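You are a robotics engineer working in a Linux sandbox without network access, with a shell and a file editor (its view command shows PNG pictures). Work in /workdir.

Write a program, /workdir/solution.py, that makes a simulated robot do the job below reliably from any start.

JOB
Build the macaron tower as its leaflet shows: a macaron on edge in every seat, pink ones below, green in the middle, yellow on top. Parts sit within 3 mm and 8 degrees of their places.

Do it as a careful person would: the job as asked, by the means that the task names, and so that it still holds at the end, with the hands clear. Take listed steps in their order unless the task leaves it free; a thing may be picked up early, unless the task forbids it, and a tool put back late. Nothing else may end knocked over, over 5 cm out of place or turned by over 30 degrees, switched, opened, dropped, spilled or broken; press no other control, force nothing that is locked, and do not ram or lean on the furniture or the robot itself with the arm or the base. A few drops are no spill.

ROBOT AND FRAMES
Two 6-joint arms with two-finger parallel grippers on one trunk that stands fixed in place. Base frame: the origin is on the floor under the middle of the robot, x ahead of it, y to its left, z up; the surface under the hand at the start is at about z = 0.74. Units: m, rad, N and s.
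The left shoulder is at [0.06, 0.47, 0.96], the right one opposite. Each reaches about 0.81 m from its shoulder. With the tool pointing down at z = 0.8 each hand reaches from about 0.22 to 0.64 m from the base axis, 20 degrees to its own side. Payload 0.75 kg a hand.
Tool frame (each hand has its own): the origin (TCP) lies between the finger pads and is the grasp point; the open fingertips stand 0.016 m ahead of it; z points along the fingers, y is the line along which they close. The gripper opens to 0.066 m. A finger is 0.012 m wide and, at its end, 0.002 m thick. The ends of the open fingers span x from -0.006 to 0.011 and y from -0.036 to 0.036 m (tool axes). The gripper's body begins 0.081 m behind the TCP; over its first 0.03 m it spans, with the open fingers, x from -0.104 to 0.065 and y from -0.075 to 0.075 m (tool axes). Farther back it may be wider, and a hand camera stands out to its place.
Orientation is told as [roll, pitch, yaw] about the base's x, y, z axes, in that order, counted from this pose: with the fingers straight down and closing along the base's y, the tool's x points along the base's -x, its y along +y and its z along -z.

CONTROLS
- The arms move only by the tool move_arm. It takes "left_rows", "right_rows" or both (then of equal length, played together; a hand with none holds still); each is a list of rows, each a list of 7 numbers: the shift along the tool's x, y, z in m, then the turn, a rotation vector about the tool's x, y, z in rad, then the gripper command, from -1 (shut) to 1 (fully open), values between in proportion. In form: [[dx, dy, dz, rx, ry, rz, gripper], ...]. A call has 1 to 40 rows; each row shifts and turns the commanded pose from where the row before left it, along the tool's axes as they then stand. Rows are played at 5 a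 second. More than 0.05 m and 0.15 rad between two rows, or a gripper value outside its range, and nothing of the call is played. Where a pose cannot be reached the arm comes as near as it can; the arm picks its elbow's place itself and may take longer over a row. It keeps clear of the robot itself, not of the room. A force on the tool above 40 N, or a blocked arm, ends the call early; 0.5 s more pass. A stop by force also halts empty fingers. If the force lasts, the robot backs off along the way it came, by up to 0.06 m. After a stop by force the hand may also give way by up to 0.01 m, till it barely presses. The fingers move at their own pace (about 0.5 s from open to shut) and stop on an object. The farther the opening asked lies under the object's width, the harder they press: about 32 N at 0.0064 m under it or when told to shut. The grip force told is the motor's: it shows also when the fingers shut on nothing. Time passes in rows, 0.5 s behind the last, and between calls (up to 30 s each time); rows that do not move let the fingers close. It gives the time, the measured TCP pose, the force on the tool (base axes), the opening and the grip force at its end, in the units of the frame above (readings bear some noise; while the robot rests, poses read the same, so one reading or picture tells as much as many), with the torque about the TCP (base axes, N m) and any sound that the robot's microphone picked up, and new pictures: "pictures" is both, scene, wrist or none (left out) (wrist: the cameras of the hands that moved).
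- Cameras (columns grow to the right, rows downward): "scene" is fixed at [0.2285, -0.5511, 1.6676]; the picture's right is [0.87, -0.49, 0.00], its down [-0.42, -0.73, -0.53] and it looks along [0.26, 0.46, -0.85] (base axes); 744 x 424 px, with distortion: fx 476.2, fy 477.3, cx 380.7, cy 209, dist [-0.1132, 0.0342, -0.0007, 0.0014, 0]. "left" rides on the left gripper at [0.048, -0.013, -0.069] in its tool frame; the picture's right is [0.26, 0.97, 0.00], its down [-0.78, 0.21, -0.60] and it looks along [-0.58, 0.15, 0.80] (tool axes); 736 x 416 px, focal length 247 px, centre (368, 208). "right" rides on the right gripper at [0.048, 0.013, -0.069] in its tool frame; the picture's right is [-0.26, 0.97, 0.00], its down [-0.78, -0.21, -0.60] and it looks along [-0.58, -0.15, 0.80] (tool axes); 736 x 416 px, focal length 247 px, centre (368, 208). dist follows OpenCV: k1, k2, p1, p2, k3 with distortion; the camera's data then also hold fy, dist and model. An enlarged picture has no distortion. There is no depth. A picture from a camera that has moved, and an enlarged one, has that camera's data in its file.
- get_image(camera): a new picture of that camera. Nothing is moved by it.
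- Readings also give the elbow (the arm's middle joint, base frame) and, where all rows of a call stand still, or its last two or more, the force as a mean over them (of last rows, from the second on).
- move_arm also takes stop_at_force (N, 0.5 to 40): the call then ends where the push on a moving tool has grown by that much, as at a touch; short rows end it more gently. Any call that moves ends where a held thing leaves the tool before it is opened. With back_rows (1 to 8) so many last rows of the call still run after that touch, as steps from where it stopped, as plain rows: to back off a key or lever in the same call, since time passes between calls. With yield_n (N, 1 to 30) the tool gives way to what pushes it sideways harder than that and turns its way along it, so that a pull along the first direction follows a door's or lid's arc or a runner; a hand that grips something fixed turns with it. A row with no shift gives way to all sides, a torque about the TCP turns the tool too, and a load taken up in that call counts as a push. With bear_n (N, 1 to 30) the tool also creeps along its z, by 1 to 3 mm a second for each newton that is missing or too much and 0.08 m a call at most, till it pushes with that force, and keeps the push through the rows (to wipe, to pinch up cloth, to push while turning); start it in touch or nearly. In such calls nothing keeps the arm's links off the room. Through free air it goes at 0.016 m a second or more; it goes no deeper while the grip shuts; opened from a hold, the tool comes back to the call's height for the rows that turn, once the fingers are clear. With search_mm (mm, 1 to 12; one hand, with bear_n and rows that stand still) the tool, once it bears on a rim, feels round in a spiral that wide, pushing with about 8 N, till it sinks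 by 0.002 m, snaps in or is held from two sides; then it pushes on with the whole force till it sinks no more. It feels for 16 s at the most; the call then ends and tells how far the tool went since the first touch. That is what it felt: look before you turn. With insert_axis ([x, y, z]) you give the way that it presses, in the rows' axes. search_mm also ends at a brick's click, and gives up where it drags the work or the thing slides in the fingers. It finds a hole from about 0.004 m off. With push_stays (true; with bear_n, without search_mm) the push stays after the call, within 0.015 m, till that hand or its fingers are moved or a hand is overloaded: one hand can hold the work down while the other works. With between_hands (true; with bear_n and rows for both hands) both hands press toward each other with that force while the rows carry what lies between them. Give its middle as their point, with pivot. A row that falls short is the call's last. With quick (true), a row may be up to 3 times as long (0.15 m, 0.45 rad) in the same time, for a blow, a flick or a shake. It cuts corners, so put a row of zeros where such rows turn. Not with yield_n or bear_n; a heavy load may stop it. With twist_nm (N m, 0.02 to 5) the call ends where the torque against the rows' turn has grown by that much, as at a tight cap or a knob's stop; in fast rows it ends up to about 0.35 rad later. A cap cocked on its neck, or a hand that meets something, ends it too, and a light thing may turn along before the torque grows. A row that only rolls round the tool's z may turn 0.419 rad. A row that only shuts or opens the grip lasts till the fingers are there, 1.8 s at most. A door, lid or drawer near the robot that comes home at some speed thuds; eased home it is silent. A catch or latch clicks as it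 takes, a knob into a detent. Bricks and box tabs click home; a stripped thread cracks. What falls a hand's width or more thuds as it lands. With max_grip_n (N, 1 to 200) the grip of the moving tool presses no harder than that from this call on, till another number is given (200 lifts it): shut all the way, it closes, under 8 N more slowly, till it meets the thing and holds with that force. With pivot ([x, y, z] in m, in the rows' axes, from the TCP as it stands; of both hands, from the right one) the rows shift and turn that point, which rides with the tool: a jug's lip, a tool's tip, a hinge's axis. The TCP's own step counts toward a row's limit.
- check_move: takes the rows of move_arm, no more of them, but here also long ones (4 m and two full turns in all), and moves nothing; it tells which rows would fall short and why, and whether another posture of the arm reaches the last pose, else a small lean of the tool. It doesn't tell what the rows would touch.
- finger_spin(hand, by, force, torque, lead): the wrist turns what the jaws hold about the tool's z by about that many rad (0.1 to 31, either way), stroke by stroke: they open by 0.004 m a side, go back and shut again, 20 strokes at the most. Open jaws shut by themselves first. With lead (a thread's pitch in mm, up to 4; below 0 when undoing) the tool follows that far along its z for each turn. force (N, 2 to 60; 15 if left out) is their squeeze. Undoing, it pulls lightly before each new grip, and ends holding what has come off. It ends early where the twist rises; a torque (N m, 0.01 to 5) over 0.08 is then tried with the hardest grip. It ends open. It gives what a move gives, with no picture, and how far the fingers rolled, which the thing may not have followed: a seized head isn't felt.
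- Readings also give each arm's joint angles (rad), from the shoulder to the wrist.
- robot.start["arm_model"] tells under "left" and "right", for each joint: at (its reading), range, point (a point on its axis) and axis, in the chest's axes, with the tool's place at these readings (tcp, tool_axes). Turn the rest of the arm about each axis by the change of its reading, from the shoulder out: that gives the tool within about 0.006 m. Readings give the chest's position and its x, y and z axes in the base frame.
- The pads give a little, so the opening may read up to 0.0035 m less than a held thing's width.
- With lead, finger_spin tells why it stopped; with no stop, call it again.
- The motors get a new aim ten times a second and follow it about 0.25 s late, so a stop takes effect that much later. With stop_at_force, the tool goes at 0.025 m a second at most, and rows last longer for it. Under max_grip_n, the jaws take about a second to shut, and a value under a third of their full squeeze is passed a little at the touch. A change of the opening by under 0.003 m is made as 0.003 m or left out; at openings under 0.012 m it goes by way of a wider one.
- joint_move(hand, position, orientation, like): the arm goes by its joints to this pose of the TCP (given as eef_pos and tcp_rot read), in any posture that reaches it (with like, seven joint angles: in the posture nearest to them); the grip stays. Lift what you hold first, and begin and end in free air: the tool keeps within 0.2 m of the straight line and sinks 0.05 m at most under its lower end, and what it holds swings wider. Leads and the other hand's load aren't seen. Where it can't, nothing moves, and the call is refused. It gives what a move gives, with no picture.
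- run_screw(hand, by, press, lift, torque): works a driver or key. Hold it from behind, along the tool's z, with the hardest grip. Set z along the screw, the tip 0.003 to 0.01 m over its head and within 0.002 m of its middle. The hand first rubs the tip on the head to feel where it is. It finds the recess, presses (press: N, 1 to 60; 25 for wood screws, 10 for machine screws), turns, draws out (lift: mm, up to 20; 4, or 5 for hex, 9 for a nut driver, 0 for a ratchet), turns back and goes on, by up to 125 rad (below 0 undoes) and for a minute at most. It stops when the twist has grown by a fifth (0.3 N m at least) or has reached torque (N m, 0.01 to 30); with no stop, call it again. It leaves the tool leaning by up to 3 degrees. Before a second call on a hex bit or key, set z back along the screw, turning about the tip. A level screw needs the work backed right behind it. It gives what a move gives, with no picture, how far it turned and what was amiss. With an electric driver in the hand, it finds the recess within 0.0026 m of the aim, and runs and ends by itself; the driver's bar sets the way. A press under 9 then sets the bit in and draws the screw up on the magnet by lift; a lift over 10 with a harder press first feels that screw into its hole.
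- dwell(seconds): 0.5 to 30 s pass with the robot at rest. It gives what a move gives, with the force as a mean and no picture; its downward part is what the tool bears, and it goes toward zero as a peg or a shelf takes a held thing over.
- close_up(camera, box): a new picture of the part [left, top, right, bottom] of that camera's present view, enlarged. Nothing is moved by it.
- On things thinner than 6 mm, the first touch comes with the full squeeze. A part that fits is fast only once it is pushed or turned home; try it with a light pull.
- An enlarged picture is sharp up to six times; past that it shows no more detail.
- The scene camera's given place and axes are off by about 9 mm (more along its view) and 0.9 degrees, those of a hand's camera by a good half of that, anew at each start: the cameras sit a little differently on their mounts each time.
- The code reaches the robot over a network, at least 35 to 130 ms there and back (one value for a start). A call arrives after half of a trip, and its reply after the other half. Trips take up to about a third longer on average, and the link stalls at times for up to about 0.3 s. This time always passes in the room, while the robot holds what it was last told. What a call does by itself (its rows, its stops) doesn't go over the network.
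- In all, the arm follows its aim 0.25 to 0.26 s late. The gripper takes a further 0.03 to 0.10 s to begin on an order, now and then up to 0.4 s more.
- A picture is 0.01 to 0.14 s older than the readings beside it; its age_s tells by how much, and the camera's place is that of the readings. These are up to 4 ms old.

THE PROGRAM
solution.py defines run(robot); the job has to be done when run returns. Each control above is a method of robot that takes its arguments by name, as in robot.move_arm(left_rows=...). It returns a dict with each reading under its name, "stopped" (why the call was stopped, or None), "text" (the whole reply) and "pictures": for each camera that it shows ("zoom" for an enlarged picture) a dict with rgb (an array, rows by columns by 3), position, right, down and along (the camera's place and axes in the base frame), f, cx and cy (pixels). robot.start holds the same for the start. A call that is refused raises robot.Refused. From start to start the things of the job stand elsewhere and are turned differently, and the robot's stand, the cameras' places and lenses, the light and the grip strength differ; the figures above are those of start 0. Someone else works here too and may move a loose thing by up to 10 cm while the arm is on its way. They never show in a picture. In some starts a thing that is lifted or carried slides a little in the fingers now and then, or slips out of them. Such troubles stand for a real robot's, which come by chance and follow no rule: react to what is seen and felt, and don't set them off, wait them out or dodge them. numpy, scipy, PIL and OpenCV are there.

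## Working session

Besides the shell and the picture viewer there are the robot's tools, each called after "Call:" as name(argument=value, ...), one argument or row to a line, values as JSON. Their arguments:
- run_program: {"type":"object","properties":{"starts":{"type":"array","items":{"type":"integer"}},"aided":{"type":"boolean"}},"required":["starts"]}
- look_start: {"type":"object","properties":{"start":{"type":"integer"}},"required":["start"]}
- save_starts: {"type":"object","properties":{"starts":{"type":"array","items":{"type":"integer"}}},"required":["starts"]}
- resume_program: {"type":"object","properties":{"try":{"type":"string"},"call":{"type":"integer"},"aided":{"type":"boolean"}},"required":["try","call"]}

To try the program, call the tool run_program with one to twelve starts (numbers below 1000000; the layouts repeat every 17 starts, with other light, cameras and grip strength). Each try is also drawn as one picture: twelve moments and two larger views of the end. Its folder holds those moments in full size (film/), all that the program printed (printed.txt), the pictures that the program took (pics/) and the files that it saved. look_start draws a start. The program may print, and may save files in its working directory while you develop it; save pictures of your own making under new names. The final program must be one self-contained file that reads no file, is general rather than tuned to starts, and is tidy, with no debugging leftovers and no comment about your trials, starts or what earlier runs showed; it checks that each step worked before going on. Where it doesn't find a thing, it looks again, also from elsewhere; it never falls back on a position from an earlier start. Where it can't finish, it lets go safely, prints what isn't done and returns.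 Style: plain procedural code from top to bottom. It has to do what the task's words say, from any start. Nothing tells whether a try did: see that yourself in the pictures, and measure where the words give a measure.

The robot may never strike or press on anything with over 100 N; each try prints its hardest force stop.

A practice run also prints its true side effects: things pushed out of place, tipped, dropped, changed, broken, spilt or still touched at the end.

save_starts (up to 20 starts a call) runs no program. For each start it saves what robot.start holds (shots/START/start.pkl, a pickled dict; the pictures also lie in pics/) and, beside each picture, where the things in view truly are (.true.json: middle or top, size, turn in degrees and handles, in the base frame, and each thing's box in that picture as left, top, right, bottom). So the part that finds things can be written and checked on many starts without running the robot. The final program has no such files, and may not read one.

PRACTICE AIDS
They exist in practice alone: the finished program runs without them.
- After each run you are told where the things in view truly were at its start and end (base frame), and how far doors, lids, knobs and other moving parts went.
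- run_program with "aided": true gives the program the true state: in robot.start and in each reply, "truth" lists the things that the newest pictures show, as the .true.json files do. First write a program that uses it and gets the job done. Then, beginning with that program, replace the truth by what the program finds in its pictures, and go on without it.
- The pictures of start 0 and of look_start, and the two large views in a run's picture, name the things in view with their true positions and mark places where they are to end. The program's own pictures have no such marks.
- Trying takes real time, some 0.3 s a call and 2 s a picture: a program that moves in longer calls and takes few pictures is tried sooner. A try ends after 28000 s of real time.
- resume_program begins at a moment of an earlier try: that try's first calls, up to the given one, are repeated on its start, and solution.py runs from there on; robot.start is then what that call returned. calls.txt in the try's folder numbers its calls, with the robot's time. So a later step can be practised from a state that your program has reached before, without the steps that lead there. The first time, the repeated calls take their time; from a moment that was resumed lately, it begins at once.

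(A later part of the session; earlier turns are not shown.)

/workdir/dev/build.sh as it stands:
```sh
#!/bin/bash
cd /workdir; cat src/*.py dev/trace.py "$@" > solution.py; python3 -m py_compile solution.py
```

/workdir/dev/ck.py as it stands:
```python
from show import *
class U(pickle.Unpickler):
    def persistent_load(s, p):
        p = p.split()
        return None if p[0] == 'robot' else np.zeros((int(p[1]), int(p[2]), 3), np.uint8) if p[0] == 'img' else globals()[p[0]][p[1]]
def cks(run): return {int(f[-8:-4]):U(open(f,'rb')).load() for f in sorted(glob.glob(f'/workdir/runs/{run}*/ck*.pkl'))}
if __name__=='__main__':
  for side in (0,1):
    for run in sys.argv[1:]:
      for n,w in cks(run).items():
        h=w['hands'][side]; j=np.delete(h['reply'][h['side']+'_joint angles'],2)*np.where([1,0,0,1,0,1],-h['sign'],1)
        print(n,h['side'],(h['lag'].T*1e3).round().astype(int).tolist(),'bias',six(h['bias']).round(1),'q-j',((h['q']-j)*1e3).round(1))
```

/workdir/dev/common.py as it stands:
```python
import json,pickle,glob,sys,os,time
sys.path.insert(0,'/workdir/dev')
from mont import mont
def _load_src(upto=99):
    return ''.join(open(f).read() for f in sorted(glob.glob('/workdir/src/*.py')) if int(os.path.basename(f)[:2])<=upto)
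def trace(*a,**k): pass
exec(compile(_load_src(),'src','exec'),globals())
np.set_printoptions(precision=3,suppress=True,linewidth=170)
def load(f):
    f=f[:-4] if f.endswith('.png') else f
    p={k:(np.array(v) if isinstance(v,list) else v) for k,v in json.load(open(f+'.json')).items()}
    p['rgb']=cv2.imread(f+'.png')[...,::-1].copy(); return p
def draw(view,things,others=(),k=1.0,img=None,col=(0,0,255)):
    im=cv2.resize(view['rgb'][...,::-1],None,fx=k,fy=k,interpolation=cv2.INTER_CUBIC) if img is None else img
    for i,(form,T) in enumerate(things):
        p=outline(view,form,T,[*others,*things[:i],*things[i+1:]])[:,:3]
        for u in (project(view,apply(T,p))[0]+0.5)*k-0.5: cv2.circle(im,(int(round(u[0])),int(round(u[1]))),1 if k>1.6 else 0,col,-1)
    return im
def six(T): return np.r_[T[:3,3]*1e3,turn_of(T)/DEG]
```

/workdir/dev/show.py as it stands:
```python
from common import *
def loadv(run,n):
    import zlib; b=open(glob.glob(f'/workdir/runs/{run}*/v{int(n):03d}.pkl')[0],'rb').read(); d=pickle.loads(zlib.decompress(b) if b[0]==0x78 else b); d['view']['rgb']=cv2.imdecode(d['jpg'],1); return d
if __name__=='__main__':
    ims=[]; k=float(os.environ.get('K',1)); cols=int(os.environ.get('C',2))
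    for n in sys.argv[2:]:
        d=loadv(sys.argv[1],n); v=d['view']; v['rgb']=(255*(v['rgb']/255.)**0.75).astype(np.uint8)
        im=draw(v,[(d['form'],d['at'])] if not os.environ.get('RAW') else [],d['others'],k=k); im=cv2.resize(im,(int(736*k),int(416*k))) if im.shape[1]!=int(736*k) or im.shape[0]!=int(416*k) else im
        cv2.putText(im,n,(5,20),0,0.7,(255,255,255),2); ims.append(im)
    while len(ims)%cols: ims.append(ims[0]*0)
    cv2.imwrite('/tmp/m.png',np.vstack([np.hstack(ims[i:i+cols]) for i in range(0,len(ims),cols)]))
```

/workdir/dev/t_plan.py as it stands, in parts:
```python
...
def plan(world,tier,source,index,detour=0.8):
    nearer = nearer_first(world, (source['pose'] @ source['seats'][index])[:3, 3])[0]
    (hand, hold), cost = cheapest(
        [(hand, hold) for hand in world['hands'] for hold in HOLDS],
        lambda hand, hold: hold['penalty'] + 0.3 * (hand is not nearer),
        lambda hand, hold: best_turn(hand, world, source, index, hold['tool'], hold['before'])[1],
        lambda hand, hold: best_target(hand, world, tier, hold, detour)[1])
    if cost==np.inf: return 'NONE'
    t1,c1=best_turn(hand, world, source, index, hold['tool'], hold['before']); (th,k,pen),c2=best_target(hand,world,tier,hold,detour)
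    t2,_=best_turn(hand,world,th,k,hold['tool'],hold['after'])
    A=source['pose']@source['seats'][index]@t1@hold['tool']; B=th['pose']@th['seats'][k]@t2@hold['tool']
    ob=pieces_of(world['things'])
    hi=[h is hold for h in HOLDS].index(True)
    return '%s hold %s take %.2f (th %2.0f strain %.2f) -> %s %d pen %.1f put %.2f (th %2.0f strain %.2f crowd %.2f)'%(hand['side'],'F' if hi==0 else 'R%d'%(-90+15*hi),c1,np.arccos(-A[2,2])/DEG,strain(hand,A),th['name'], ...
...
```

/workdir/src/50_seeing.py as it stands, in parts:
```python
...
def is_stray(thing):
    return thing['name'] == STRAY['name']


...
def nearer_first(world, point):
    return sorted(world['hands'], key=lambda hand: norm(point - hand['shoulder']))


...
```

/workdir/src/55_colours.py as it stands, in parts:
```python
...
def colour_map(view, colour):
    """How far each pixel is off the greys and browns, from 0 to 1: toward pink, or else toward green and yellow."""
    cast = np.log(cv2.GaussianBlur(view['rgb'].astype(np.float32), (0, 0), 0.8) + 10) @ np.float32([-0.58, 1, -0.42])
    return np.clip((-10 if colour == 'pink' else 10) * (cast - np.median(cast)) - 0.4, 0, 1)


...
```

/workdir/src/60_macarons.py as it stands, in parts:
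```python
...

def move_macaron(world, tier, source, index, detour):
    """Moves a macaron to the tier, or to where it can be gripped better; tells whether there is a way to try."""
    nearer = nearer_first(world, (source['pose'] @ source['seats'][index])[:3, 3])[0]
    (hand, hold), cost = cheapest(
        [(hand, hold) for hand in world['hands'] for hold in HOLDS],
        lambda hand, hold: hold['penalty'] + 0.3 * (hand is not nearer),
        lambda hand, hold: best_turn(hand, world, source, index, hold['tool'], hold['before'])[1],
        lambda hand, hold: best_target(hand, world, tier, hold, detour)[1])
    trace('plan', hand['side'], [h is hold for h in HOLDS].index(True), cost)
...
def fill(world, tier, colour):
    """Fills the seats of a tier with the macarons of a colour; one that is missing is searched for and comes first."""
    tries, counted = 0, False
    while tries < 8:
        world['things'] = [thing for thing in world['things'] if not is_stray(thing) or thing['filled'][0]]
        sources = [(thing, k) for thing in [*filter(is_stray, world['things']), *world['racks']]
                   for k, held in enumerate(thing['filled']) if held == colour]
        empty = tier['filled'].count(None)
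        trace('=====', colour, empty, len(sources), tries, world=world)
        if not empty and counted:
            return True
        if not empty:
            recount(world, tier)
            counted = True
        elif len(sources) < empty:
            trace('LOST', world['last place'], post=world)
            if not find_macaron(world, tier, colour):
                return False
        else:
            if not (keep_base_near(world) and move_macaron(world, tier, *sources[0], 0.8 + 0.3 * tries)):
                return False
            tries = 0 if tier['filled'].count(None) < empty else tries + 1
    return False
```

```bash
cd /workdir && python3 - <<'EOF'
p='src/60_macarons.py'; s=open(p).read()
s=s.replace("def move_macaron(world, tier, source, index, detour):","def move_macaron(world, tier, source, index, tries):")
s=s.replace("""    nearer = nearer_first(world, (source['pose']""","""    detour = (0.8 if is_stray(source) else 1.6) + 0.3 * tries
    nearer = nearer_first(world, (source['pose']""")
s=s.replace("*sources[0], 0.8 + 0.3 * tries)","*sources[0], tries)")
open(p,'w').write(s)
EOF
dev/build.sh
```

```text
(no output)
```

Call:
run_program(
  starts=[7,9,14,10],
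  aided=true,
)

```text
start 7: the program ran to its end; ended at 755 s after 424 calls; force stops 0; side effects: none; picture: runs/023_start7/film.png
truly, at the start (base frame, m): tower base middle [0.414, -0.11, 0.78], turned 168.0 degrees; middle tier middle [0.699, 0.169, 0.774], turned -66.0 degrees; top tier middle [0.68, -0.373, 0.779], turned 78.0 degrees; macaron middle [0.462, 0.228, 0.768], turned 179.0 degrees; macaron middle [0.46, 0.124, 0.768], turned 179.0 degrees; macaron middle [0.507, 0.175, 0.768], turned 179.0 degrees; macaron middle [0.554, 0.226, 0.768], turned 179.0 degrees; macaron middle [0.553, 0.174, 0.768], turned 179.0 degrees; macaron middle [0.397, -0.346, 0.768], turned -176.0 degrees; macaron middle [0.439, -0.29, 0.768], turned -176.0 degrees; macaron middle [0.447, -0.394, 0.768], turned -176.0 degrees; macaron middle [0.493, -0.391, 0.768], turned -176.0 degrees; macaron middle [0.461, 0.176, 0.768], turned 179.0 degrees; macaron middle [0.506, 0.123, 0.768], turned 179.0 degrees; macaron middle [0.552, 0.122, 0.768], turned 179.0 degrees; macaron middle [0.394, -0.294, 0.768], turned -176.0 degrees
truly, at the end (base frame, m): tower base middle [0.336, -0.012, 0.78], turned 171.0 degrees; middle tier middle [0.699, 0.169, 0.774], turned -66.0 degrees; top tier middle [0.68, -0.373, 0.779], turned 78.0 degrees; macaron middle [0.296, 0.055, 0.778], turned 124.0 degrees; macaron middle [0.348, 0.065, 0.778], turned 81.0 degrees; macaron middle [0.395, 0.039, 0.778], turned 41.0 degrees; macaron middle [0.554, 0.226, 0.768], turned 179.0 degrees; macaron middle [0.263, 0.013, 0.779], turned 115.0 degrees; macaron middle [0.397, -0.346, 0.768], turned 1.0 degrees; macaron middle [0.439, -0.29, 0.768], turned 0.0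 degrees; macaron middle [0.374, -0.025, 0.766], turned -9.0 degrees; macaron middle [0.493, -0.391, 0.768], turned -169.0 degrees; macaron middle [0.461, 0.176, 0.768], turned 179.0 degrees; macaron middle [0.506, 0.123, 0.768], turned 179.0 degrees; macaron middle [0.552, 0.122, 0.768], turned 179.0 degrees; macaron middle [0.394, -0.294, 0.768], turned 1.0 degrees
68] 2.0 tilt 90', '?? [0.397, -0.346, 0.768] 2.0 tilt 90', '?? [0.439, -0.29, 0.768] 2.0 tilt 90', '?? [0.461, 0.176, 0.768] 179.0 tilt 90', '?? [0.493, -0.391, 0.768] 2.0 tilt 90', '?? [0.506, 0.123, 0.768] 179.0 tilt 90', '?? [0.552, 0.122,
 286  527s STRAY? [ 0.293 -0.027  0.767] [0.055 0.038 0.998] -0.0002297 0.7803 v089
 306  579s !!! stopped in row 3 (right hand): the held thing left the tool; the commanded pose is now the measured one ['stopped in row 3 (right hand): the held thing left the tool; the commanded pose is now the measured one'] 
 306  579s PUT FAILED 0.0347 [359.5 -97.2 805.4 | -101.9 94.9 44.9] 
 306  579s LOST [ 0.359 -0.097  0.805] 
   TRUE tower base [0.336, -0.011, 0.78] 171.0 0
   TRUE middle tier [0.699, 0.169, 0.774] -66.0 0
   TRUE top tier [0.68, -0.373, 0.779] 78.0 0
   TRUE macarons 13 ['?? [0.35, -0.08, 0.819] -170.0 tilt 100', '?? [0.394, -0.294, 0.768] 2.0 tilt 90', '?? [0.397, -0.346, 0.768] 2.0 tilt 90', '?? [0.443, -0.342, 0.768] 2.0 tilt 90', '?? [0.461, 0.176, 0.768] 179.0 tilt 90', '?? [0.493, -0.391, 0.768] 2.0 tilt 90', '?? [0.506, 0.123, 0.768] 179.0 tilt 90', '?? [0.552, 0.122,
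 315  589s STRAY? [ 0.476 -0.238  0.752] [ 0.027 -0.007  1.   ] -6.813e-06 0.7199 v099
 367  676s BADLY SEATED base 6 
 367  676s LOST [ 0.357 -0.098  0.798] 
   TRUE tower base [0.336, -0.012, 0.78] 171.0 0
   TRUE middle tier [0.699, 0.169, 0.774] -66.0 0
   TRUE top tier [0.68, -0.373, 0.779] 78.0 0
   TRUE macarons 13 ['?? [0.374, -0.025, 0.766] -9.0 tilt 0', '?? [0.394, -0.294, 0.768] 1.0 tilt 90', '?? [0.397, -0.346, 0.768] 1.0 tilt 90', '?? [0.439, -0.29, 0.768] 0.0 tilt 90', '?? [0.461, 0.176, 0.768] 179.0 tilt 90', '?? [0.493, -0.391, 0.768] -169.0 tilt 90', '?? [0.506, 0.123, 0.768] 179.0 tilt 90', '?? [0.552, 0.122,
 374  685s STRAY? [ 0.372 -0.03   0.77 ] [-0.311 -0.43   0.848] -0.001492 0.6721 v117
 420  750s TAKE FAILED 
 421  754s END 
   TRUE tower base [0.336, -0.012, 0.78] 171.0 0
   TRUE middle tier [0.699, 0.169, 0.774] -66.0 0
   TRUE top tier [0.68, -0.373, 0.779] 78.0 0
   TRUE macarons 13 ['?? [0.374, -0.025, 0.766] -9.0 tilt 0', '?? [0.394, -0.294, 0.768] 1.0 tilt 90', '?? [0.397, -0.346, 0.768] 1.0 tilt 90', '?? [0.439, -0.29, 0.768] 0.0 tilt 90', '?? [0.461, 0.176, 0.768] 179.0 tilt 90', '?? [0.493, -0.391, 0.768] -169.0 tilt 90', '?? [0.506, 0.123, 0.768] 179.0 tilt 90', '?? [0.552, 0.122,
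Not done: the pink macarons, the middle tier, the green macarons, the top tier, the yellow macarons.
real 844 s, cpu 238 s

start 9: the program ran to its end; ended at 839 s after 448 calls; force stops 0; side effects: tower yellow2 broken; picture: runs/023_start9/film.png
truly, at the start (base frame, m): tower base middle [0.606, 0.098, 0.78], turned 168.0 degrees; middle tier middle [0.758, 0.41, 0.774], turned -95.0 degrees; top tier middle [0.663, -0.217, 0.779], turned -7.0 degrees; macaron middle [0.483, 0.384, 0.768], turned -178.0 degrees; macaron middle [0.486, 0.28, 0.768], turned -178.0 degrees; macaron middle [0.53, 0.334, 0.768], turned -178.0 degrees; macaron middle [0.575, 0.387, 0.768], turned -178.0 degrees; macaron middle [0.576, 0.335, 0.768], turned -178.0 degrees; macaron middle [0.38, -0.138, 0.768], turned 176.0 degrees; macaron middle [0.43, -0.09, 0.768], turned 176.0 degrees; macaron middle [0.422, -0.194, 0.768], turned 176.0 degrees; macaron middle [0.468, -0.197, 0.768], turned 176.0 degrees; macaron middle [0.484, 0.332, 0.768], turned -178.0 degrees; macaron middle [0.532, 0.282, 0.768], turned -178.0 degrees; macaron middle [0.578, 0.283, 0.768], turned -178.0 degrees; macaron middle [0.384, -0.086, 0.768], turned 176.0 degrees
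truly, at the end (base frame, m): tower base middle [0.343, 0.07, 0.78], turned 178.0 degrees; middle tier middle [0.758, 0.41, 0.774], turned -95.0 degrees; top tier middle [0.663, -0.217, 0.779], turned -7.0 degrees; macaron middle [0.295, 0.131, 0.779], turned 138.0 degrees; macaron middle [0.346, 0.147, 0.778], turned 81.0 degrees; macaron middle [0.395, 0.127, 0.778], turned 46.0 degrees; macaron middle [0.267, 0.086, 0.779], turned -163.0 degrees; macaron middle [0.576, 0.335, 0.768], turned 172.0 degrees; macaron middle [0.381, -0.138, 0.768], turned 175.0 degrees; macaron middle [0.365, 0.04, 0.766], turned -92.0 degrees; macaron middle [0.422, -0.194, 0.768], turned -5.0 degrees; macaron middle [0.468, -0.197, 0.768], turned 175.0 degrees; macaron middle [0.484, 0.332, 0.768], turned 173.0 degrees; macaron middle [0.532, 0.282, 0.768], turned 179.0 degrees; macaron middle [0.578, 0.283, 0.768], turned 179.0 degrees; macaron middle [0.385, -0.086, 0.768], turned 175.0 degrees
62  0.965] -0.001497 0.8769 v081
 309  605s TAKE FAILED 
 309  605s LOST [0.374 0.039 0.811] 
   TRUE tower base [0.343, 0.07, 0.78] 178.0 0
   TRUE middle tier [0.758, 0.41, 0.774] -95.0 0
   TRUE top tier [0.663, -0.217, 0.779] -7.0 0
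   TRUE macarons 16 ['?? [0.365, 0.04, 0.766] -92.0 tilt 180', '?? [0.38, -0.138, 0.768] -92.0 tilt 90', '?? [0.384, -0.086, 0.768] -92.0 tilt 90', '?? [0.422, -0.194, 0.768] -5.0 tilt 90', '?? [0.426, -0.142, 0.768] -158.0 tilt 90', '?? [0.468, -0.197, 0.768] -92.0 tilt 90', '?? [0.472, -0.145, 0.768] -92.0 tilt 90', '?? [0.484
 316  616s STRAY? [0.364 0.041 0.767] [-0.249  0.178  0.952] -0.001493 0.8579 v087
 358  686s TAKE FAILED 
 358  686s LOST [0.37  0.033 0.873] 
   TRUE tower base [0.343, 0.07, 0.78] 178.0 0
   TRUE middle tier [0.758, 0.41, 0.774] -95.0 0
   TRUE top tier [0.663, -0.217, 0.779] -7.0 0
   TRUE macarons 15 ['?? [0.365, 0.04, 0.766] -92.0 tilt 180', '?? [0.38, -0.138, 0.768] -92.0 tilt 90', '?? [0.384, -0.086, 0.768] -92.0 tilt 90', '?? [0.422, -0.194, 0.768] -5.0 tilt 90', '?? [0.426, -0.142, 0.768] -158.0 tilt 90', '?? [0.468, -0.197, 0.768] -92.0 tilt 90', '?? [0.484, 0.332, 0.768] 173.0 tilt 90', '?? [0.529,
 365  691s STRAY? [0.364 0.04  0.768] [-0.152  0.241  0.958] -0.001449 0.8438 v098
 391  748s LOST [0.38  0.04  0.823] 
   TRUE tower base [0.343, 0.07, 0.78] 178.0 0
   TRUE middle tier [0.758, 0.41, 0.774] -95.0 0
   TRUE top tier [0.663, -0.217, 0.779] -7.0 0
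   TRUE macarons 14 ['?? [0.365, 0.04, 0.766] -92.0 tilt 180', '?? [0.381, -0.138, 0.768] 175.0 tilt 90', '?? [0.385, -0.086, 0.768] 175.0 tilt 90', '?? [0.422, -0.194, 0.768] -5.0 tilt 90', '?? [0.427, -0.142, 0.768] 175.0 tilt 90', '?? [0.468, -0.197, 0.768] 175.0 tilt 90', '?? [0.484, 0.332, 0.768] 173.0 tilt 90', '?? [0.532,
 398  758s STRAY? [0.364 0.039 0.766] [-0.071  0.246  0.967] -0.001485 0.8542 v105
 444  834s TAKE FAILED 
 445  838s END 
   TRUE tower base [0.343, 0.07, 0.78] 178.0 0
   TRUE middle tier [0.758, 0.41, 0.774] -95.0 0
   TRUE top tier [0.663, -0.217, 0.779] -7.0 0
   TRUE macarons 14 ['?? [0.365, 0.04, 0.766] -92.0 tilt 180', '?? [0.381, -0.138, 0.768] 175.0 tilt 90', '?? [0.385, -0.086, 0.768] 175.0 tilt 90', '?? [0.422, -0.194, 0.768] -5.0 tilt 90', '?? [0.427, -0.142, 0.768] 175.0 tilt 90', '?? [0.468, -0.197, 0.768] 175.0 tilt 90', '?? [0.484, 0.332, 0.768] 173.0 tilt 90', '?? [0.532,
Not done: the pink macarons, the middle tier, the green macarons, the top tier, the yellow macarons.
real 897 s, cpu 241 s

start 14: the program ran to its end; ended at 1144 s after 589 calls; force stops 0; side effects: none; picture: runs/023_start14/film.png
truly, at the start (base frame, m): tower base middle [0.513, 0.128, 0.78], turned -105.0 degrees; middle tier middle [0.727, 0.387, 0.774], turned 101.0 degrees; top tier middle [0.613, -0.158, 0.779], turned 1.0 degrees; macaron middle [0.444, 0.44, 0.768], turned 172.0 degrees; macaron middle [0.43, 0.337, 0.768], turned 172.0 degrees; macaron middle [0.482, 0.382, 0.768], turned 172.0 degrees; macaron middle [0.535, 0.428, 0.768], turned 172.0 degrees; macaron middle [0.528, 0.376, 0.768], turned 172.0 degrees; macaron middle [0.413, -0.134, 0.768], turned -173.0 degrees; macaron middle [0.452, -0.076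, 0.768], turned -173.0 degrees; macaron middle [0.465, -0.18, 0.768], turned -173.0 degrees; macaron middle [0.51, -0.174, 0.768], turned -173.0 degrees; macaron middle [0.437, 0.388, 0.768], turned 172.0 degrees; macaron middle [0.475, 0.331, 0.768], turned 172.0 degrees; macaron middle [0.521, 0.325, 0.768], turned 172.0 degrees; macaron middle [0.406, -0.082, 0.768], turned -173.0 degrees
truly, at the end (base frame, m): tower base middle [0.316, 0.108, 0.78], turned -110.0 degrees; middle tier middle [0.727, 0.387, 0.774], turned 101.0 degrees; top tier middle [0.613, -0.158, 0.779], turned 1.0 degrees; macaron middle [0.277, 0.175, 0.778], turned 120.0 degrees; macaron middle [0.329, 0.185, 0.778], turned 80.0 degrees; macaron middle [0.375, 0.159, 0.778], turned 40.0 degrees; macaron middle [0.243, 0.135, 0.778], turned 160.0 degrees; macaron middle [0.528, 0.376, 0.768], turned 167.0 degrees; macaron middle [0.413, -0.134, 0.768], turned 4.0 degrees; macaron middle [0.452, -0.076, 0.768], turned -163.0 degrees; macaron middle [0.297, 0.077, 0.766], turned 65.0 degrees; macaron middle [0.437, 0.388, 0.768], turned 167.0 degrees; macaron middle [0.475, 0.331, 0.768], turned 167.0 degrees; macaron middle [0.521, 0.325, 0.768], turned 167.0 degrees; macaron middle [0.406, -0.082, 0.768], turned -164.0 degrees; macaron middle [0.489, 0.434, 0.768], turned 167.0 degrees
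0', '?? [0.452, -0.076, 0.768] -163.0 tilt 90', '?? [0.475, 0.331, 0.768] 167.0 tilt 90', '?? [0.51, -0.174, 0.768] 4.0 tilt 90', '?? [0.521, 0.
 476  944s STRAY? [0.314 0.054 0.768] [-0.147  0.271  0.951] -0.001429 0.7826 v144
 479  967s TAKE FAILED 
 479  967s LOST [0.343 0.097 0.894] 
   TRUE tower base [0.342, 0.081, 0.78] -111.0 0
   TRUE middle tier [0.727, 0.387, 0.774] 101.0 0
   TRUE top tier [0.613, -0.158, 0.779] 1.0 0
   TRUE macarons 13 ['?? [0.315, 0.056, 0.766] 78.0 tilt 180', '?? [0.406, -0.082, 0.768] -164.0 tilt 90', '?? [0.413, -0.134, 0.768] 4.0 tilt 90', '?? [0.437, 0.388, 0.768] 167.0 tilt 90', '?? [0.452, -0.076, 0.768] -163.0 tilt 90', '?? [0.475, 0.331, 0.768] 167.0 tilt 90', '?? [0.51, -0.174, 0.768] 4.0 tilt 90', '?? [0.521, 0.
 486  975s STRAY? [0.313 0.058 0.769] [-0.009  0.358  0.934] -0.0009572 0.8111 v149
 500      MOVED tower base [0.343, 0.084, 0.78] -110.0 -> [0.344, 0.088, 0.78] -110.0 0
 501      MOVED tower base [0.344, 0.088, 0.78] -110.0 -> [0.34, 0.096, 0.78] -108.0 0
 507      MOVED tower base [0.338, 0.098, 0.78] -108.0 -> [0.336, 0.102, 0.78] -108.0 0
 521      MOVED tower base [0.332, 0.106, 0.78] -108.0 -> [0.319, 0.101, 0.78] -109.0 0
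 529      MOVED tower base [0.318, 0.102, 0.78] -109.0 -> [0.316, 0.108, 0.78] -110.0 0
 538 1063s LOST [0.306 0.075 0.813] 
   TRUE tower base [0.316, 0.108, 0.78] -110.0 0
   TRUE middle tier [0.727, 0.387, 0.774] 101.0 0
   TRUE top tier [0.613, -0.158, 0.779] 1.0 0
   TRUE macarons 16 ['?? [0.297, 0.077, 0.766] 65.0 tilt 180', '?? [0.437, 0.388, 0.768] 167.0 tilt 90', '?? [0.475, 0.331, 0.768] 167.0 tilt 90', '?? [0.489, 0.434, 0.768] 167.0 tilt 90', '?? [0.521, 0.325, 0.768] 167.0 tilt 90', '?? [0.528, 0.376, 0.768] 167.0 tilt 90', 'b 0.9/80', 'b 0.9/80', 'b 1.1/80', 'b 1.4/80', 'b 1.4/80
 545 1074s STRAY? [0.296 0.077 0.769] [-0.095  0.279  0.956] -0.000555 0.8364 v160
 586 1143s END 
   TRUE tower base [0.316, 0.108, 0.78] -110.0 0
   TRUE middle tier [0.727, 0.387, 0.774] 101.0 0
   TRUE top tier [0.613, -0.158, 0.779] 1.0 0
   TRUE macarons 14 ['?? [0.297, 0.077, 0.766] 65.0 tilt 180', '?? [0.406, -0.082, 0.768] -164.0 tilt 90', '?? [0.413, -0.134, 0.768] 4.0 tilt 90', '?? [0.437, 0.388, 0.768] 167.0 tilt 90', '?? [0.452, -0.076, 0.768] -163.0 tilt 90', '?? [0.475, 0.331, 0.768] 167.0 tilt 90', '?? [0.489, 0.434, 0.768] 167.0 tilt 90', '?? [0.51, -
Not done: the pink macarons, the middle tier, the green macarons, the top tier, the yellow macarons.
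real 1305 s, cpu 324 s

start 10: the program ran to its end; ended at 1203 s after 686 calls; force stops 0; side effects: none; picture: runs/023_start10/film.png
truly, at the start (base frame, m): tower base middle [0.477, 0.12, 0.78], turned 102.0 degrees; middle tier middle [0.794, 0.4, 0.774], turned 94.0 degrees; top tier middle [0.653, -0.143, 0.779], turned -88.0 degrees; macaron middle [0.399, 0.398, 0.768], turned -159.0 degrees; macaron middle [0.436, 0.301, 0.768], turned -159.0 degrees; macaron middle [0.46, 0.366, 0.768], turned -159.0 degrees; macaron middle [0.484, 0.431, 0.768], turned -159.0 degrees; macaron middle [0.503, 0.383, 0.768], turned -159.0 degrees; macaron middle [0.415, -0.164, 0.768], turned -171.0 degrees; macaron middle [0.453, -0.106, 0.768], turned -171.0 degrees; macaron middle [0.468, -0.209, 0.768], turned -171.0 degrees; macaron middle [0.514, -0.202, 0.768], turned -172.0 degrees; macaron middle [0.418, 0.349, 0.768], turned -159.0 degrees; macaron middle [0.479, 0.317, 0.768], turned -159.0 degrees; macaron middle [0.522, 0.334, 0.768], turned -159.0 degrees; macaron middle [0.407, -0.113, 0.768], turned -171.0 degrees
truly, at the end (base frame, m): tower base middle [0.347, 0.044, 0.78], turned 99.0 degrees; middle tier middle [0.346, 0.044, 0.842], turned -22.0 degrees; top tier middle [0.346, 0.043, 0.903], turned -22.0 degrees; macaron middle [0.298, 0.105, 0.778], turned 128.0 degrees; macaron middle [0.349, 0.122, 0.779], turned 89.0 degrees; macaron middle [0.398, 0.103, 0.779], turned 59.0 degrees; macaron middle [0.424, 0.056, 0.779], turned 14.0 degrees; macaron middle [0.271, 0.059, 0.779], turned -179.0 degrees; macaron middle [0.372, -0.03, 0.779], turned -52.0 degrees; macaron middle [0.279, 0.007, 0.779], turned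 -134.0 degrees; macaron middle [0.413, 0.004, 0.779], turned -67.0 degrees; macaron middle [0.339, 0.097, 0.834], turned 90.0 degrees; macaron middle [0.389, 0.077, 0.835], turned -13.0 degrees; macaron middle [0.297, 0.064, 0.835], turned 108.0 degrees; macaron middle [0.353, -0.009, 0.835], turned -34.0 degrees; macaron middle [0.304, 0.011, 0.835], turned -164.0 degrees
  42      MOVED tower base [0.477, 0.12, 0.78] 102.0 -> [0.348, 0.045, 0.78] 99.0 0
 332      MOVED middle tier [0.793, 0.4, 0.813] 94.0 -> [0.326, 0.058, 0.875] -17.0 3
 334      MOVED middle tier [0.326, 0.058, 0.875] -17.0 -> [0.35, 0.045, 0.863] -21.0 0
 339      MOVED middle tier [0.347, 0.045, 0.859] -21.0 -> [0.351, 0.045, 0.862] -21.0 1
 340      MOVED middle tier [0.351, 0.045, 0.862] -21.0 -> [0.347, 0.044, 0.857] -21.0 0
 343      MOVED middle tier [0.348, 0.044, 0.858] -21.0 -> [0.352, 0.045, 0.862] -21.0 0
 344      MOVED middle tier [0.352, 0.045, 0.862] -21.0 -> [0.348, 0.045, 0.857] -21.0 1
 561      MOVED top tier [0.656, -0.142, 0.824] -89.0 -> [0.333, 0.031, 0.933] -26.0 3
 563      MOVED top tier [0.333, 0.031, 0.933] -26.0 -> [0.346, 0.047, 0.925] -21.0 0
 572      MOVED top tier [0.348, 0.043, 0.916] -21.0 -> [0.346, 0.047, 0.925] -21.0 0
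 683 1202s END 
   TRUE tower base [0.347, 0.044, 0.78] 99.0 0
   TRUE middle tier [0.346, 0.044, 0.842] -22.0 0
   TRUE top tier [0.346, 0.043, 0.903] -22.0 0
   TRUE macarons 14 ['b 0.6/80', 'b 0.6/80', 'b 0.7/80', 'b 0.7/80', 'b 0.7/80', 'b 0.9/80', 'b 1.1/80', 'b 1.3/80', 'b 1.4/80', 'm 0.7/80', 'm 1.2/80', 'm 1.2/80', 'm 1.2/80', 'm 1.6/80']
The tower is built.
real 1299 s, cpu 287 s
```

```bash
cd /workdir && for s in 7 9 14; do echo "=== $s"; grep -nE '!!!|LOST|BADLY|FAILED|STRAY|plan|target|MOVED' runs/023_start$s/log.txt | cut -c1-190 | awk 'NR>8' | head -60; done
```

```text
=== 7
94: 146  274s plan left 0 0.8358 
102: 162  298s target base 3 0.5173 
114: 178  321s plan right 0 0.817 
122: 193  348s target base 6 0.5176 
133: 205  365s BADLY SEATED base 6 
135: 205  365s LOST [ 0.351 -0.081  0.831] 
144: 212  371s STRAY? [ 0.432 -0.294  0.77 ] [-0.057  0.998  0.005] -0.002297 0.858 v058
146: 212  371s plan right 0 0.863 
150: 217  388s TAKE FAILED 
152: 217  388s LOST [ 0.442 -0.289  0.807] 
161: 224  395s STRAY? [ 0.388 -0.353  0.8  ] [0.062 0.143 0.988] -0.001046 0.4085 v065
162: 225  395s STRAY? [ 0.398 -0.388  0.784] [ 0.02  -0.767  0.641] 0.006784 0.2896 v066
163: 226  395s STRAY? [ 0.438 -0.32   0.752] [0. 0. 1.] -0.00623 0 v067
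164: 227  395s STRAY? [ 0.443 -0.397  0.768] [-0.054  0.999  0.007] -0.0003961 0.8933 v068
166: 227  395s plan right 0 0.8673 
174: 239  428s target base 6 0.5217 
185: 253  451s BADLY SEATED base 6 
187: 253  451s LOST [ 0.341 -0.086  0.824] 
195: 260  460s STRAY? [ 0.295 -0.026  0.771] [ 0.014 -0.477  0.879] -0.001074 0.7489 v080
197: 260  460s plan right 4 2.629 
200: 264  482s !!! None ["right hand out of reach, approached as far as the arm can: row 7 (row 7: the arm would meet the robot's body; short by 0.016 m and 0.0 rad)"] 
201: 264  482s TAKE FAILED 
203: 264  482s LOST [ 0.275 -0.035  0.815] 
210: 273  493s STRAY? [ 0.293 -0.028  0.767] [0.081 0.035 0.996] -0.0002128 0.7711 v084
212: 273  493s plan right 10 3.199 
215: 277  518s !!! None ["right hand out of reach, approached as far as the arm can: row 7 (row 7: the arm would meet the robot's body; short by 0.006 m and 0.0 rad)"] 
216: 277  518s TAKE FAILED 
218: 277  518s LOST [ 0.284 -0.017  0.806] 
226: 286  527s STRAY? [ 0.293 -0.027  0.767] [0.055 0.038 0.998] -0.0002297 0.7803 v089
228: 286  527s plan right 10 2.926 
236: 301  566s target base 6 1.4 
243: 306  579s !!! stopped in row 3 (right hand): the held thing left the tool; the commanded pose is now the measured one ['stopped in row 3 (right hand): the held thing left the tool; the 
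244: 306  579s PUT FAILED 0.0347 [359.5 -97.2 805.4 | -101.9 94.9 44.9] 
246: 306  579s LOST [ 0.359 -0.097  0.805] 
254: 315  589s STRAY? [ 0.476 -0.238  0.752] [ 0.027 -0.007  1.   ] -6.813e-06 0.7199 v099
256: 315  589s plan right 3 2.334 
264: 329  621s target base 6 0.9592 
287: 367  676s BADLY SEATED base 6 
289: 367  676s LOST [ 0.357 -0.098  0.798] 
297: 374  685s STRAY? [ 0.372 -0.03   0.77 ] [-0.311 -0.43   0.848] -0.001492 0.6721 v117
299: 374  685s plan right 9 3.15 
320: 420  750s TAKE FAILED 
=== 9
90: 132  278s plan left 0 0.8153 
98: 148  304s target base 3 0.5225 
110: 164  328s plan right 0 0.8948 
118: 181  358s target base 6 0.5933 
129: 197  379s BADLY SEATED base 6 
131: 197  379s LOST [0.362 0.002 0.831] 
139: 205  391s STRAY? [ 0.426 -0.092  0.769] [0.095 0.995 0.01 ] -0.003271 0.7735 v055
141: 205  391s plan right 0 0.9924 
152: 229  434s target base 6 0.6038 
163: 245  460s BADLY SEATED base 6 
165: 245  460s LOST [ 0.353 -0.002  0.82 ] 
173: 252  470s STRAY? [0.358 0.039 0.771] [-0.296 -0.346  0.89 ] -0.0007833 0.6553 v068
175: 252  470s plan left 2 2.766 
177: 256  495s TAKE FAILED 
179: 256  495s LOST [0.321 0.054 0.884] 
187: 263  503s STRAY? [0.361 0.039 0.771] [-0.409  0.255  0.876] -0.001154 0.8068 v073
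189: 263  503s plan right 9 2.38 
204: 296  567s LOST [0.384 0.026 0.814] 
212: 303  577s STRAY? [0.366 0.039 0.768] [-0.208  0.162  0.965] -0.001497 0.8769 v081
214: 303  577s plan right 3 3.068 
218: 309  605s TAKE FAILED 
220: 309  605s LOST [0.374 0.039 0.811] 
228: 316  616s STRAY? [0.364 0.041 0.767] [-0.249  0.178  0.952] -0.001493 0.8579 v087
230: 316  616s plan left 10 2.836 
251: 358  686s TAKE FAILED 
253: 358  686s LOST [0.37  0.033 0.873] 
261: 365  691s STRAY? [0.364 0.04  0.768] [-0.152  0.241  0.958] -0.001449 0.8438 v098
263: 365  691s plan right 9 2.533 
275: 391  748s LOST [0.38  0.04  0.823] 
283: 398  758s STRAY? [0.364 0.039 0.766] [-0.071  0.246  0.967] -0.001485 0.8542 v105
285: 398  758s plan left 2 3.241 
306: 444  834s TAKE FAILED 
=== 14
93: 132  280s plan left 0 0.814 
101: 148  306s target base 3 0.5162 
113: 162  328s plan right 0 0.8925 
121: 179  359s target base 6 0.5731 
136: 202  393s BADLY SEATED base 6 
138: 202  393s LOST [0.349 0.012 0.828] 
156: 218  427s STRAY? [ 0.412 -0.187  0.754] [-0.213 -0.802  0.558] -0.006502 0.2271 v068
157: 219  427s STRAY? [ 0.387 -0.179  0.776] [-0.496  0.177  0.85 ] 0.00272 0.2093 v069
158: 220  427s STRAY? [ 0.453 -0.184  0.768] [-0.101  0.995  0.012] -0.0008709 0.8712 v070
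160: 220  427s plan right 0 0.9248 
168: 233  458s target base 6 0.6014 
187: 264  505s BADLY SEATED base 6 
189: 264  505s LOST [ 0.346 -0.001  0.817] 
197: 271  514s STRAY? [0.302 0.053 0.77 ] [ 0.019 -0.462  0.887] -0.00143 0.6697 v086
199: 271  514s plan left 9 2.668 
213: 297  569s target base 4 1.327 
221: 306  585s !!! None ["left hand out of reach, approached as far as the arm can: row 3 (row 3: the arm would meet the robot's body; short by 0.005 m and 0.0 rad)"] 
223: 306  585s PUT FAILED 0.0415 [260.5 42.3 806.6 | -28.5 141.0 10.1] 
225: 310  593s target base 4 1.32 
233: 321  615s !!! None ["left hand out of reach, approached as far as the arm can: row 3 (row 3: the arm would meet the robot's body; short by 0.005 m and 0.0 rad)"] 
235: 321  615s PUT FAILED 0.0415 [260.3 41.5 806.9 | -28.1 141.0 9.7] 
237: 325  623s target base 4 1.323 
253: 346  656s !!! None ["left hand out of reach, approached as far as the arm can: row 2 (row 2: the arm would meet the robot's body; short by 0.006 m and 0.0 rad)"] 
255: 346  656s PUT FAILED 0.0415 [261.5 43.3 813.0 | -23.1 138.2 7.7] 
257: 350  664s target base 4 1.321 
269: 368  694s !!! None ["left hand out of reach, approached as far as the arm can: row 2 (row 2: the arm would meet the robot's body; short by 0.006 m and 0.0 rad)"] 
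271: 368  694s PUT FAILED 0.0415 [261.3 44.2 813.6 | -22.8 138.5 8.2] 
275: 381  724s LOST [0.315 0.058 0.812] 
283: 388  731s STRAY? [0.308 0.047 0.767] [-0.105  0.318  0.942] -0.001416 0.8016 v120
285: 388  731s plan right 4 3.097 
294: 407  784s LOST [0.32  0.045 0.818] 
302: 414  794s STRAY? [0.315 0.055 0.767] [-0.076  0.23   0.97 ] -0.001417 0.7878 v126
304: 414  794s plan left 2 3.388 
312: 430  834s target base 4 1.602 
316: 433  844s !!! None ["left hand out of reach, approached as far as the arm can: row 4 (row 4: the arm would meet the robot's body; short by 0.006 m and 0.0 rad)"] 
317: 433  844s PUT FAILED 0.0412 [233.3 35.8 857.3 | -154.6 -24.9 -71.6] 
319: 437  852s target base 4 1.607 
323: 440  865s !!! None ["left hand out of reach, approached as far as the arm can: row 4 (row 4: the arm would meet the robot's body; short by 0.01 m and 0.0 rad)"] 
324: 440  865s PUT FAILED 0.0412 [229.5 35.9 856.8 | -154.0 -25.9 -71.7] 
326: 444  873s target base 4 1.608 
330: 447  886s !!! None ["left hand out of reach, approached as far as the arm can: row 4 (row 4: the arm would meet the robot's body; short by 0.012 m and 0.0 rad)"] 
331: 447  886s PUT FAILED 0.0412 [229.7 34.9 857.4 | -153.9 -25.7 -71.6] 
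333: 451  894s target base 4 1.606 
337: 454  907s !!! None ["left hand out of reach, approached as far as the arm can: row 4 (row 4: the arm would meet the robot's body; short by 0.011 m and 0.0 rad)"] 
338: 454  907s PUT FAILED 0.0412 [228.8 35.4 858.7 | -153.3 -26.1 -72.0] 
342: 469  936s LOST [0.311 0.051 0.818] 
350: 476  944s STRAY? [0.314 0.054 0.768] [-0.147  0.271  0.951] -0.001429 0.7826 v144
352: 476  944s plan left 2 3.371 
354: 479  967s TAKE FAILED 
356: 479  967s LOST [0.343 0.097 0.894] 
364: 486  975s STRAY? [0.313 0.058 0.769] [-0.009  0.358  0.934] -0.0009572 0.8111 v149
366: 486  975s plan right 4 3.009 
374: 500      MOVED tower base [0.343, 0.084, 0.78] -110.0 -> [0.344, 0.088, 0.78] -110.0 0
375: 501      MOVED tower base [0.344, 0.088, 0.78] -110.0 -> [0.34, 0.096, 0.78] -108.0 0
379: 507      MOVED tower base [0.338, 0.098, 0.78] -108.0 -> [0.336, 0.102, 0.78] -108.0 0
386: 521      MOVED tower base [0.332, 0.106, 0.78] -108.0 -> [0.319, 0.101, 0.78] -109.0 0
390: 529      MOVED tower base [0.318, 0.102, 0.78] -109.0 -> [0.316, 0.108, 0.78] -110.0 0
395: 538 1063s LOST [0.306 0.075 0.813] 
403: 545 1074s STRAY? [0.296 0.077 0.769] [-0.095  0.279  0.956] -0.000555 0.8364 v160
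405: 545 1074s plan left 9 2.591 
```

```bash
cd /workdir && for s in 7 9 14 10; do echo "=== $s"; grep -E ' seated | count ' runs/023_start$s/log.txt | cut -c1-190 | head -24; done; sed -n 122,145p runs/023_start7/log.txt | cut -c1-220
```

```text
=== 7
  86  181s seated base 1 [-1.5 -1.1 2.4 | -0.3 -0.0 -0.4] 1.4 1 0.6159 v021
 116  227s seated base 2 [2.4 -0.1 4.2 | 0.0 -0.0 0.3] 1.8 0.9987 0.6802 v029
 146  274s seated base 0 [-0.0 -1.0 -0.1 | -2.0 0.0 -1.1] 1 0.9909 0.6767 v037
 178  321s seated base 3 [1.1 -0.3 6.5 | -1.7 -0.0 0.7] 2.8 0.9146 0.6491 v045
 205  365s seated base 6 [-1.4 -0.4 -3.4 | 0.5 0.0 0.1] 1.4 0 0.752 v053
 253  451s seated base 6 [-0.1 -0.8 -0.3 | 2.5 0.0 1.0] 0.8 0 0.8225 v076
 367  676s seated base 6 [-0.1 -1.0 -0.4 | 1.9 -0.0 -0.0] 0.8 0 0.691 v113
=== 9
  80  190s seated base 1 [0.3 -0.8 -0.4 | -1.8 0.0 -0.7] 0.9 1 0.8231 v019
 104  231s seated base 2 [-0.1 -0.9 -0.1 | 1.7 0.0 -0.2] 0.9 1 0.7695 v027
 132  278s seated base 0 [0.1 -0.9 -0.4 | -1.8 0.0 -1.0] 1 1 0.7873 v035
 164  328s seated base 3 [-0.3 -0.9 -0.2 | 1.6 -0.0 -0.5] 0.9 1 0.7996 v043
 197  379s seated base 6 [1.9 -1.0 2.4 | 3.0 0.0 -0.8] 1.4 0 0.7361 v051
 245  460s seated base 6 [-0.2 -1.2 -0.8 | 3.0 -0.0 0.9] 1.2 0.2591 0.5069 v064
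=== 14
  80  188s seated base 1 [0.5 0.1 1.6 | -0.8 -0.0 3.2] 0.6 1 0.7556 v020
 108  237s seated base 2 [-0.0 -0.9 0.0 | 1.7 -0.0 -0.5] 0.9 1 0.7533 v028
 132  280s seated base 0 [0.2 0.7 -0.3 | -1.6 -0.0 -0.3] 0.7 1 0.7778 v036
 162  328s seated base 3 [-0.1 -0.8 0.0 | 1.7 -0.0 -0.7] 0.8 1 0.7756 v044
 202  393s seated base 6 [0.2 -0.4 -0.0 | -1.4 -0.0 0.4] 0.5 0 0.8037 v054
 264  505s seated base 6 [0.2 -1.0 -0.0 | 2.1 0.0 0.4] 0.9 0 0.7856 v082
=== 10
  79  177s seated base 1 [1.0 -0.0 1.7 | -2.0 -0.0 0.3] 0.8 1 0.7343 v019
 105  219s seated base 2 [-0.2 -0.9 0.1 | -1.7 0.0 -0.6] 0.9 1 0.7902 v027
 133  263s seated base 0 [-0.5 -0.3 0.8 | -1.5 -0.0 -0.4] 0.4 1 0.7913 v035
 157  301s seated base 3 [0.1 -0.5 -0.2 | -1.5 0.0 -2.0] 0.5 1 0.7956 v043
 185  344s seated base 8 [0.2 -0.0 -0.3 | -1.5 0.0 -0.7] 0.2 1 0.7756 v051
 216  391s seated base 6 [1.2 -0.2 2.4 | 2.7 0.0 -0.1] 1 1 0.7524 v059
 244  435s seated base 5 [0.1 -0.4 -0.2 | 1.9 0.0 0.5] 0.4 1 0.8249 v067
 272  480s seated base 4 [1.1 -1.0 1.7 | 2.2 0.0 -0.0] 1.1 1 0.733 v075
 302  521s seated base 7 [0.5 -0.8 0.6 | 1.7 -0.0 -0.9] 0.8 1 0.737 v083
 306  532s count base [1. 1. 1. 1. 1. 1. 1. 1. 1.] 
 384  676s seated middle tier 4 [1.1 -0.6 1.4 | -1.9 -0.0 0.0] 1.2 1 0.7369 v109
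 410  722s seated middle tier 3 [0.0 0.7 -0.0 | -1.7 0.0 -0.4] 0.7 1 0.7959 v117
 442  774s seated middle tier 5 [-0.2 -0.9 -0.1 | -1.6 0.0 -1.0] 0.9 1 0.8156 v125
 474  823s seated middle tier 1 [1.0 -0.6 1.3 | 2.2 0.0 -1.1] 0.8 1 0.7733 v133
 502  866s seated middle tier 0 [0.7 -1.2 0.3 | 1.5 0.0 -0.2] 1.3 1 0.7272 v141
 532  910s seated middle tier 2 [0.5 -0.7 0.6 | 2.2 -0.0 -1.3] 0.7 1 0.7225 v149
 536  921s count middle tier [1. 1. 1. 1. 1. 1.] 
 614 1076s seated top tier 0 [0.1 -1.4 -0.0 | 2.4 -0.0 0.3] 1.3 1 0.7955 v174
 649 1133s seated top tier 1 [0.0 0.2 -0.5 | 0.9 0.0 -1.3] 0.5 1 0.7548 v184
 678 1179s seated top tier 2 [0.2 -0.8 0.2 | 2.9 0.0 -0.0] 0.7 0.8932 0.7373 v192
 682 1191s count top tier [0.997 1.    0.976] 
 193  348s target base 6 0.5176 
 195  353s look base [-4.8 0.3 1.6 | 1.8 1.1 -1.2] 0.6581 v048
 195  353s held [2.2 -0.5 1.3 | -3.2 -0.0 -2.0] [ 0.002 -0.001  0.016] 0.6454 v049
 195  353s miss [-2.3 8.5 -72.9 | 5.1 -0.7 0.3] 
 197  356s look base [1.9 -0.2 0.5 | 0.3 -0.4 -0.6] 0.6168 v050
 197  356s held [-0.2 0.1 -1.9 | -0.2 -0.0 0.2] [ 0.002 -0.001  0.018] 0.6621 v051
 197  356s miss [-2.4 2.0 -0.7 | 0.7 0.3 -0.5] 
 199  359s lined [-0.4 -0.2 0.7 | -0.1 0.2 0.0] 
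 201  361s end [0.4 -0.7 -0.1 | -0.1 0.1 0.1] 
 205  365s look base [-0.6 0.1 1.2 | 0.1 0.2 -0.0] 0.6334 v052
 205  365s seated base 6 [-1.4 -0.4 -3.4 | 0.5 0.0 0.1] 1.4 0 0.752 v053
 205  365s BADLY SEATED base 6 
 205  365s ===== pink 5 4 1 
 205  365s LOST [ 0.351 -0.081  0.831] 
   TRUE tower base [0.336, -0.011, 0.78] 171.0 0
   TRUE middle tier [0.699, 0.169, 0.774] -66.0 0
   TRUE top tier [0.68, -0.373, 0.779] 78.0 0
   TRUE macarons 13 ['?? [0.394, -0.294, 0.768] 1.0 tilt 90', '?? [0.397, -0.346, 0.768] 1.0 tilt 90', '?? [0.439, -0.29, 0.768] 1.0 tilt 90', '?? [0.447, -0.394, 0.768] 1.0 tilt 90', '?? [0.461, 0.176, 0.768] 179.0 tilt
 211  371s look rack [-1.7 -3.6 4.8 | 1.2 1.6 -1.8] 0.7776 v054
 211  371s look rack [-9.8 3.1 -2.9 | 0.9 0.2 1.3] 0.485 v055
 211  371s look base [0.3 -0.3 -4.9 | -0.3 -0.3 0.6] 0.6822 v056
 211  371s patches v057
 212  371s STRAY? [ 0.432 -0.294  0.77 ] [-0.057  0.998  0.005] -0.002297 0.858 v058
 212  371s ===== pink 5 5 1 
```

```bash
cd /workdir/dev && python3 - <<'EOF'
from show import *
ims=[]
for run,n in (('023_start7',53),('023_start9',51),('023_start14',54)):
    d=loadv(run,n); v=d['view']
    ims.append(np.hstack([v['rgb'][...,::-1],np.dstack([(255*colour_map(v,'pink')).astype(np.uint8)]*3)]))
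cv2.imwrite('/tmp/m.png',np.vstack(ims))
EOF
grep -h -A1 shades ../runs/023_start{7,9,14,10}/log.txt | cut -c1-400 | grep shades
```

```text
  24   77s shades [ 0.     0.832  0.442  0.639  0.265  0.679  0.581  0.273  0.454  0.337  0.337  0.877  0.015  0.872  0.324 -0.015  0.885  0.71 ] [ 0.    -0.836 -0.77  -0.354 -0.506 -0.647 -0.324 -0.526 -0.776  0.481 -0.669 -0.941  0.035 -0.924 -0.651 -0.035 -0.962 -0.509] 
  24   80s shades [ 0.     0.834  0.237  0.719  0.258  0.598  0.723  0.263  0.206  0.204  0.037  0.575 -0.031  0.598  0.007 -0.012  0.594  0.364] [ 0.    -0.854 -0.491 -0.452 -0.526 -0.218 -0.433 -0.533 -0.46   0.752 -0.075 -0.308  0.064 -0.378 -0.041  0.052 -0.367  0.277] 
  24   79s shades [-0.091  0.71   0.091  0.534  0.164  0.468  0.56   0.178  0.164  0.107  0.053  0.57  -0.053  0.552 -0.023 -0.084  0.549  0.35 ] [ 0.209 -0.593 -0.209 -0.138 -0.303  0.017 -0.27  -0.321 -0.261  0.725 -0.315 -0.519 -0.11  -0.553 -0.22  -0.08  -0.536  0.021] 
  24   76s shades [-0.095  0.656 -0.039  0.553  0.081  0.344  0.546  0.078 -0.025  0.393  0.055  0.608 -0.05   0.616  0.001 -0.007  0.619  0.4  ] [ 0.274 -0.416  0.028 -0.095 -0.142  0.39  -0.059 -0.14  -0.02   0.316 -0.123 -0.318  0.093 -0.395 -0.025  0.054 -0.365  0.227] 
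```

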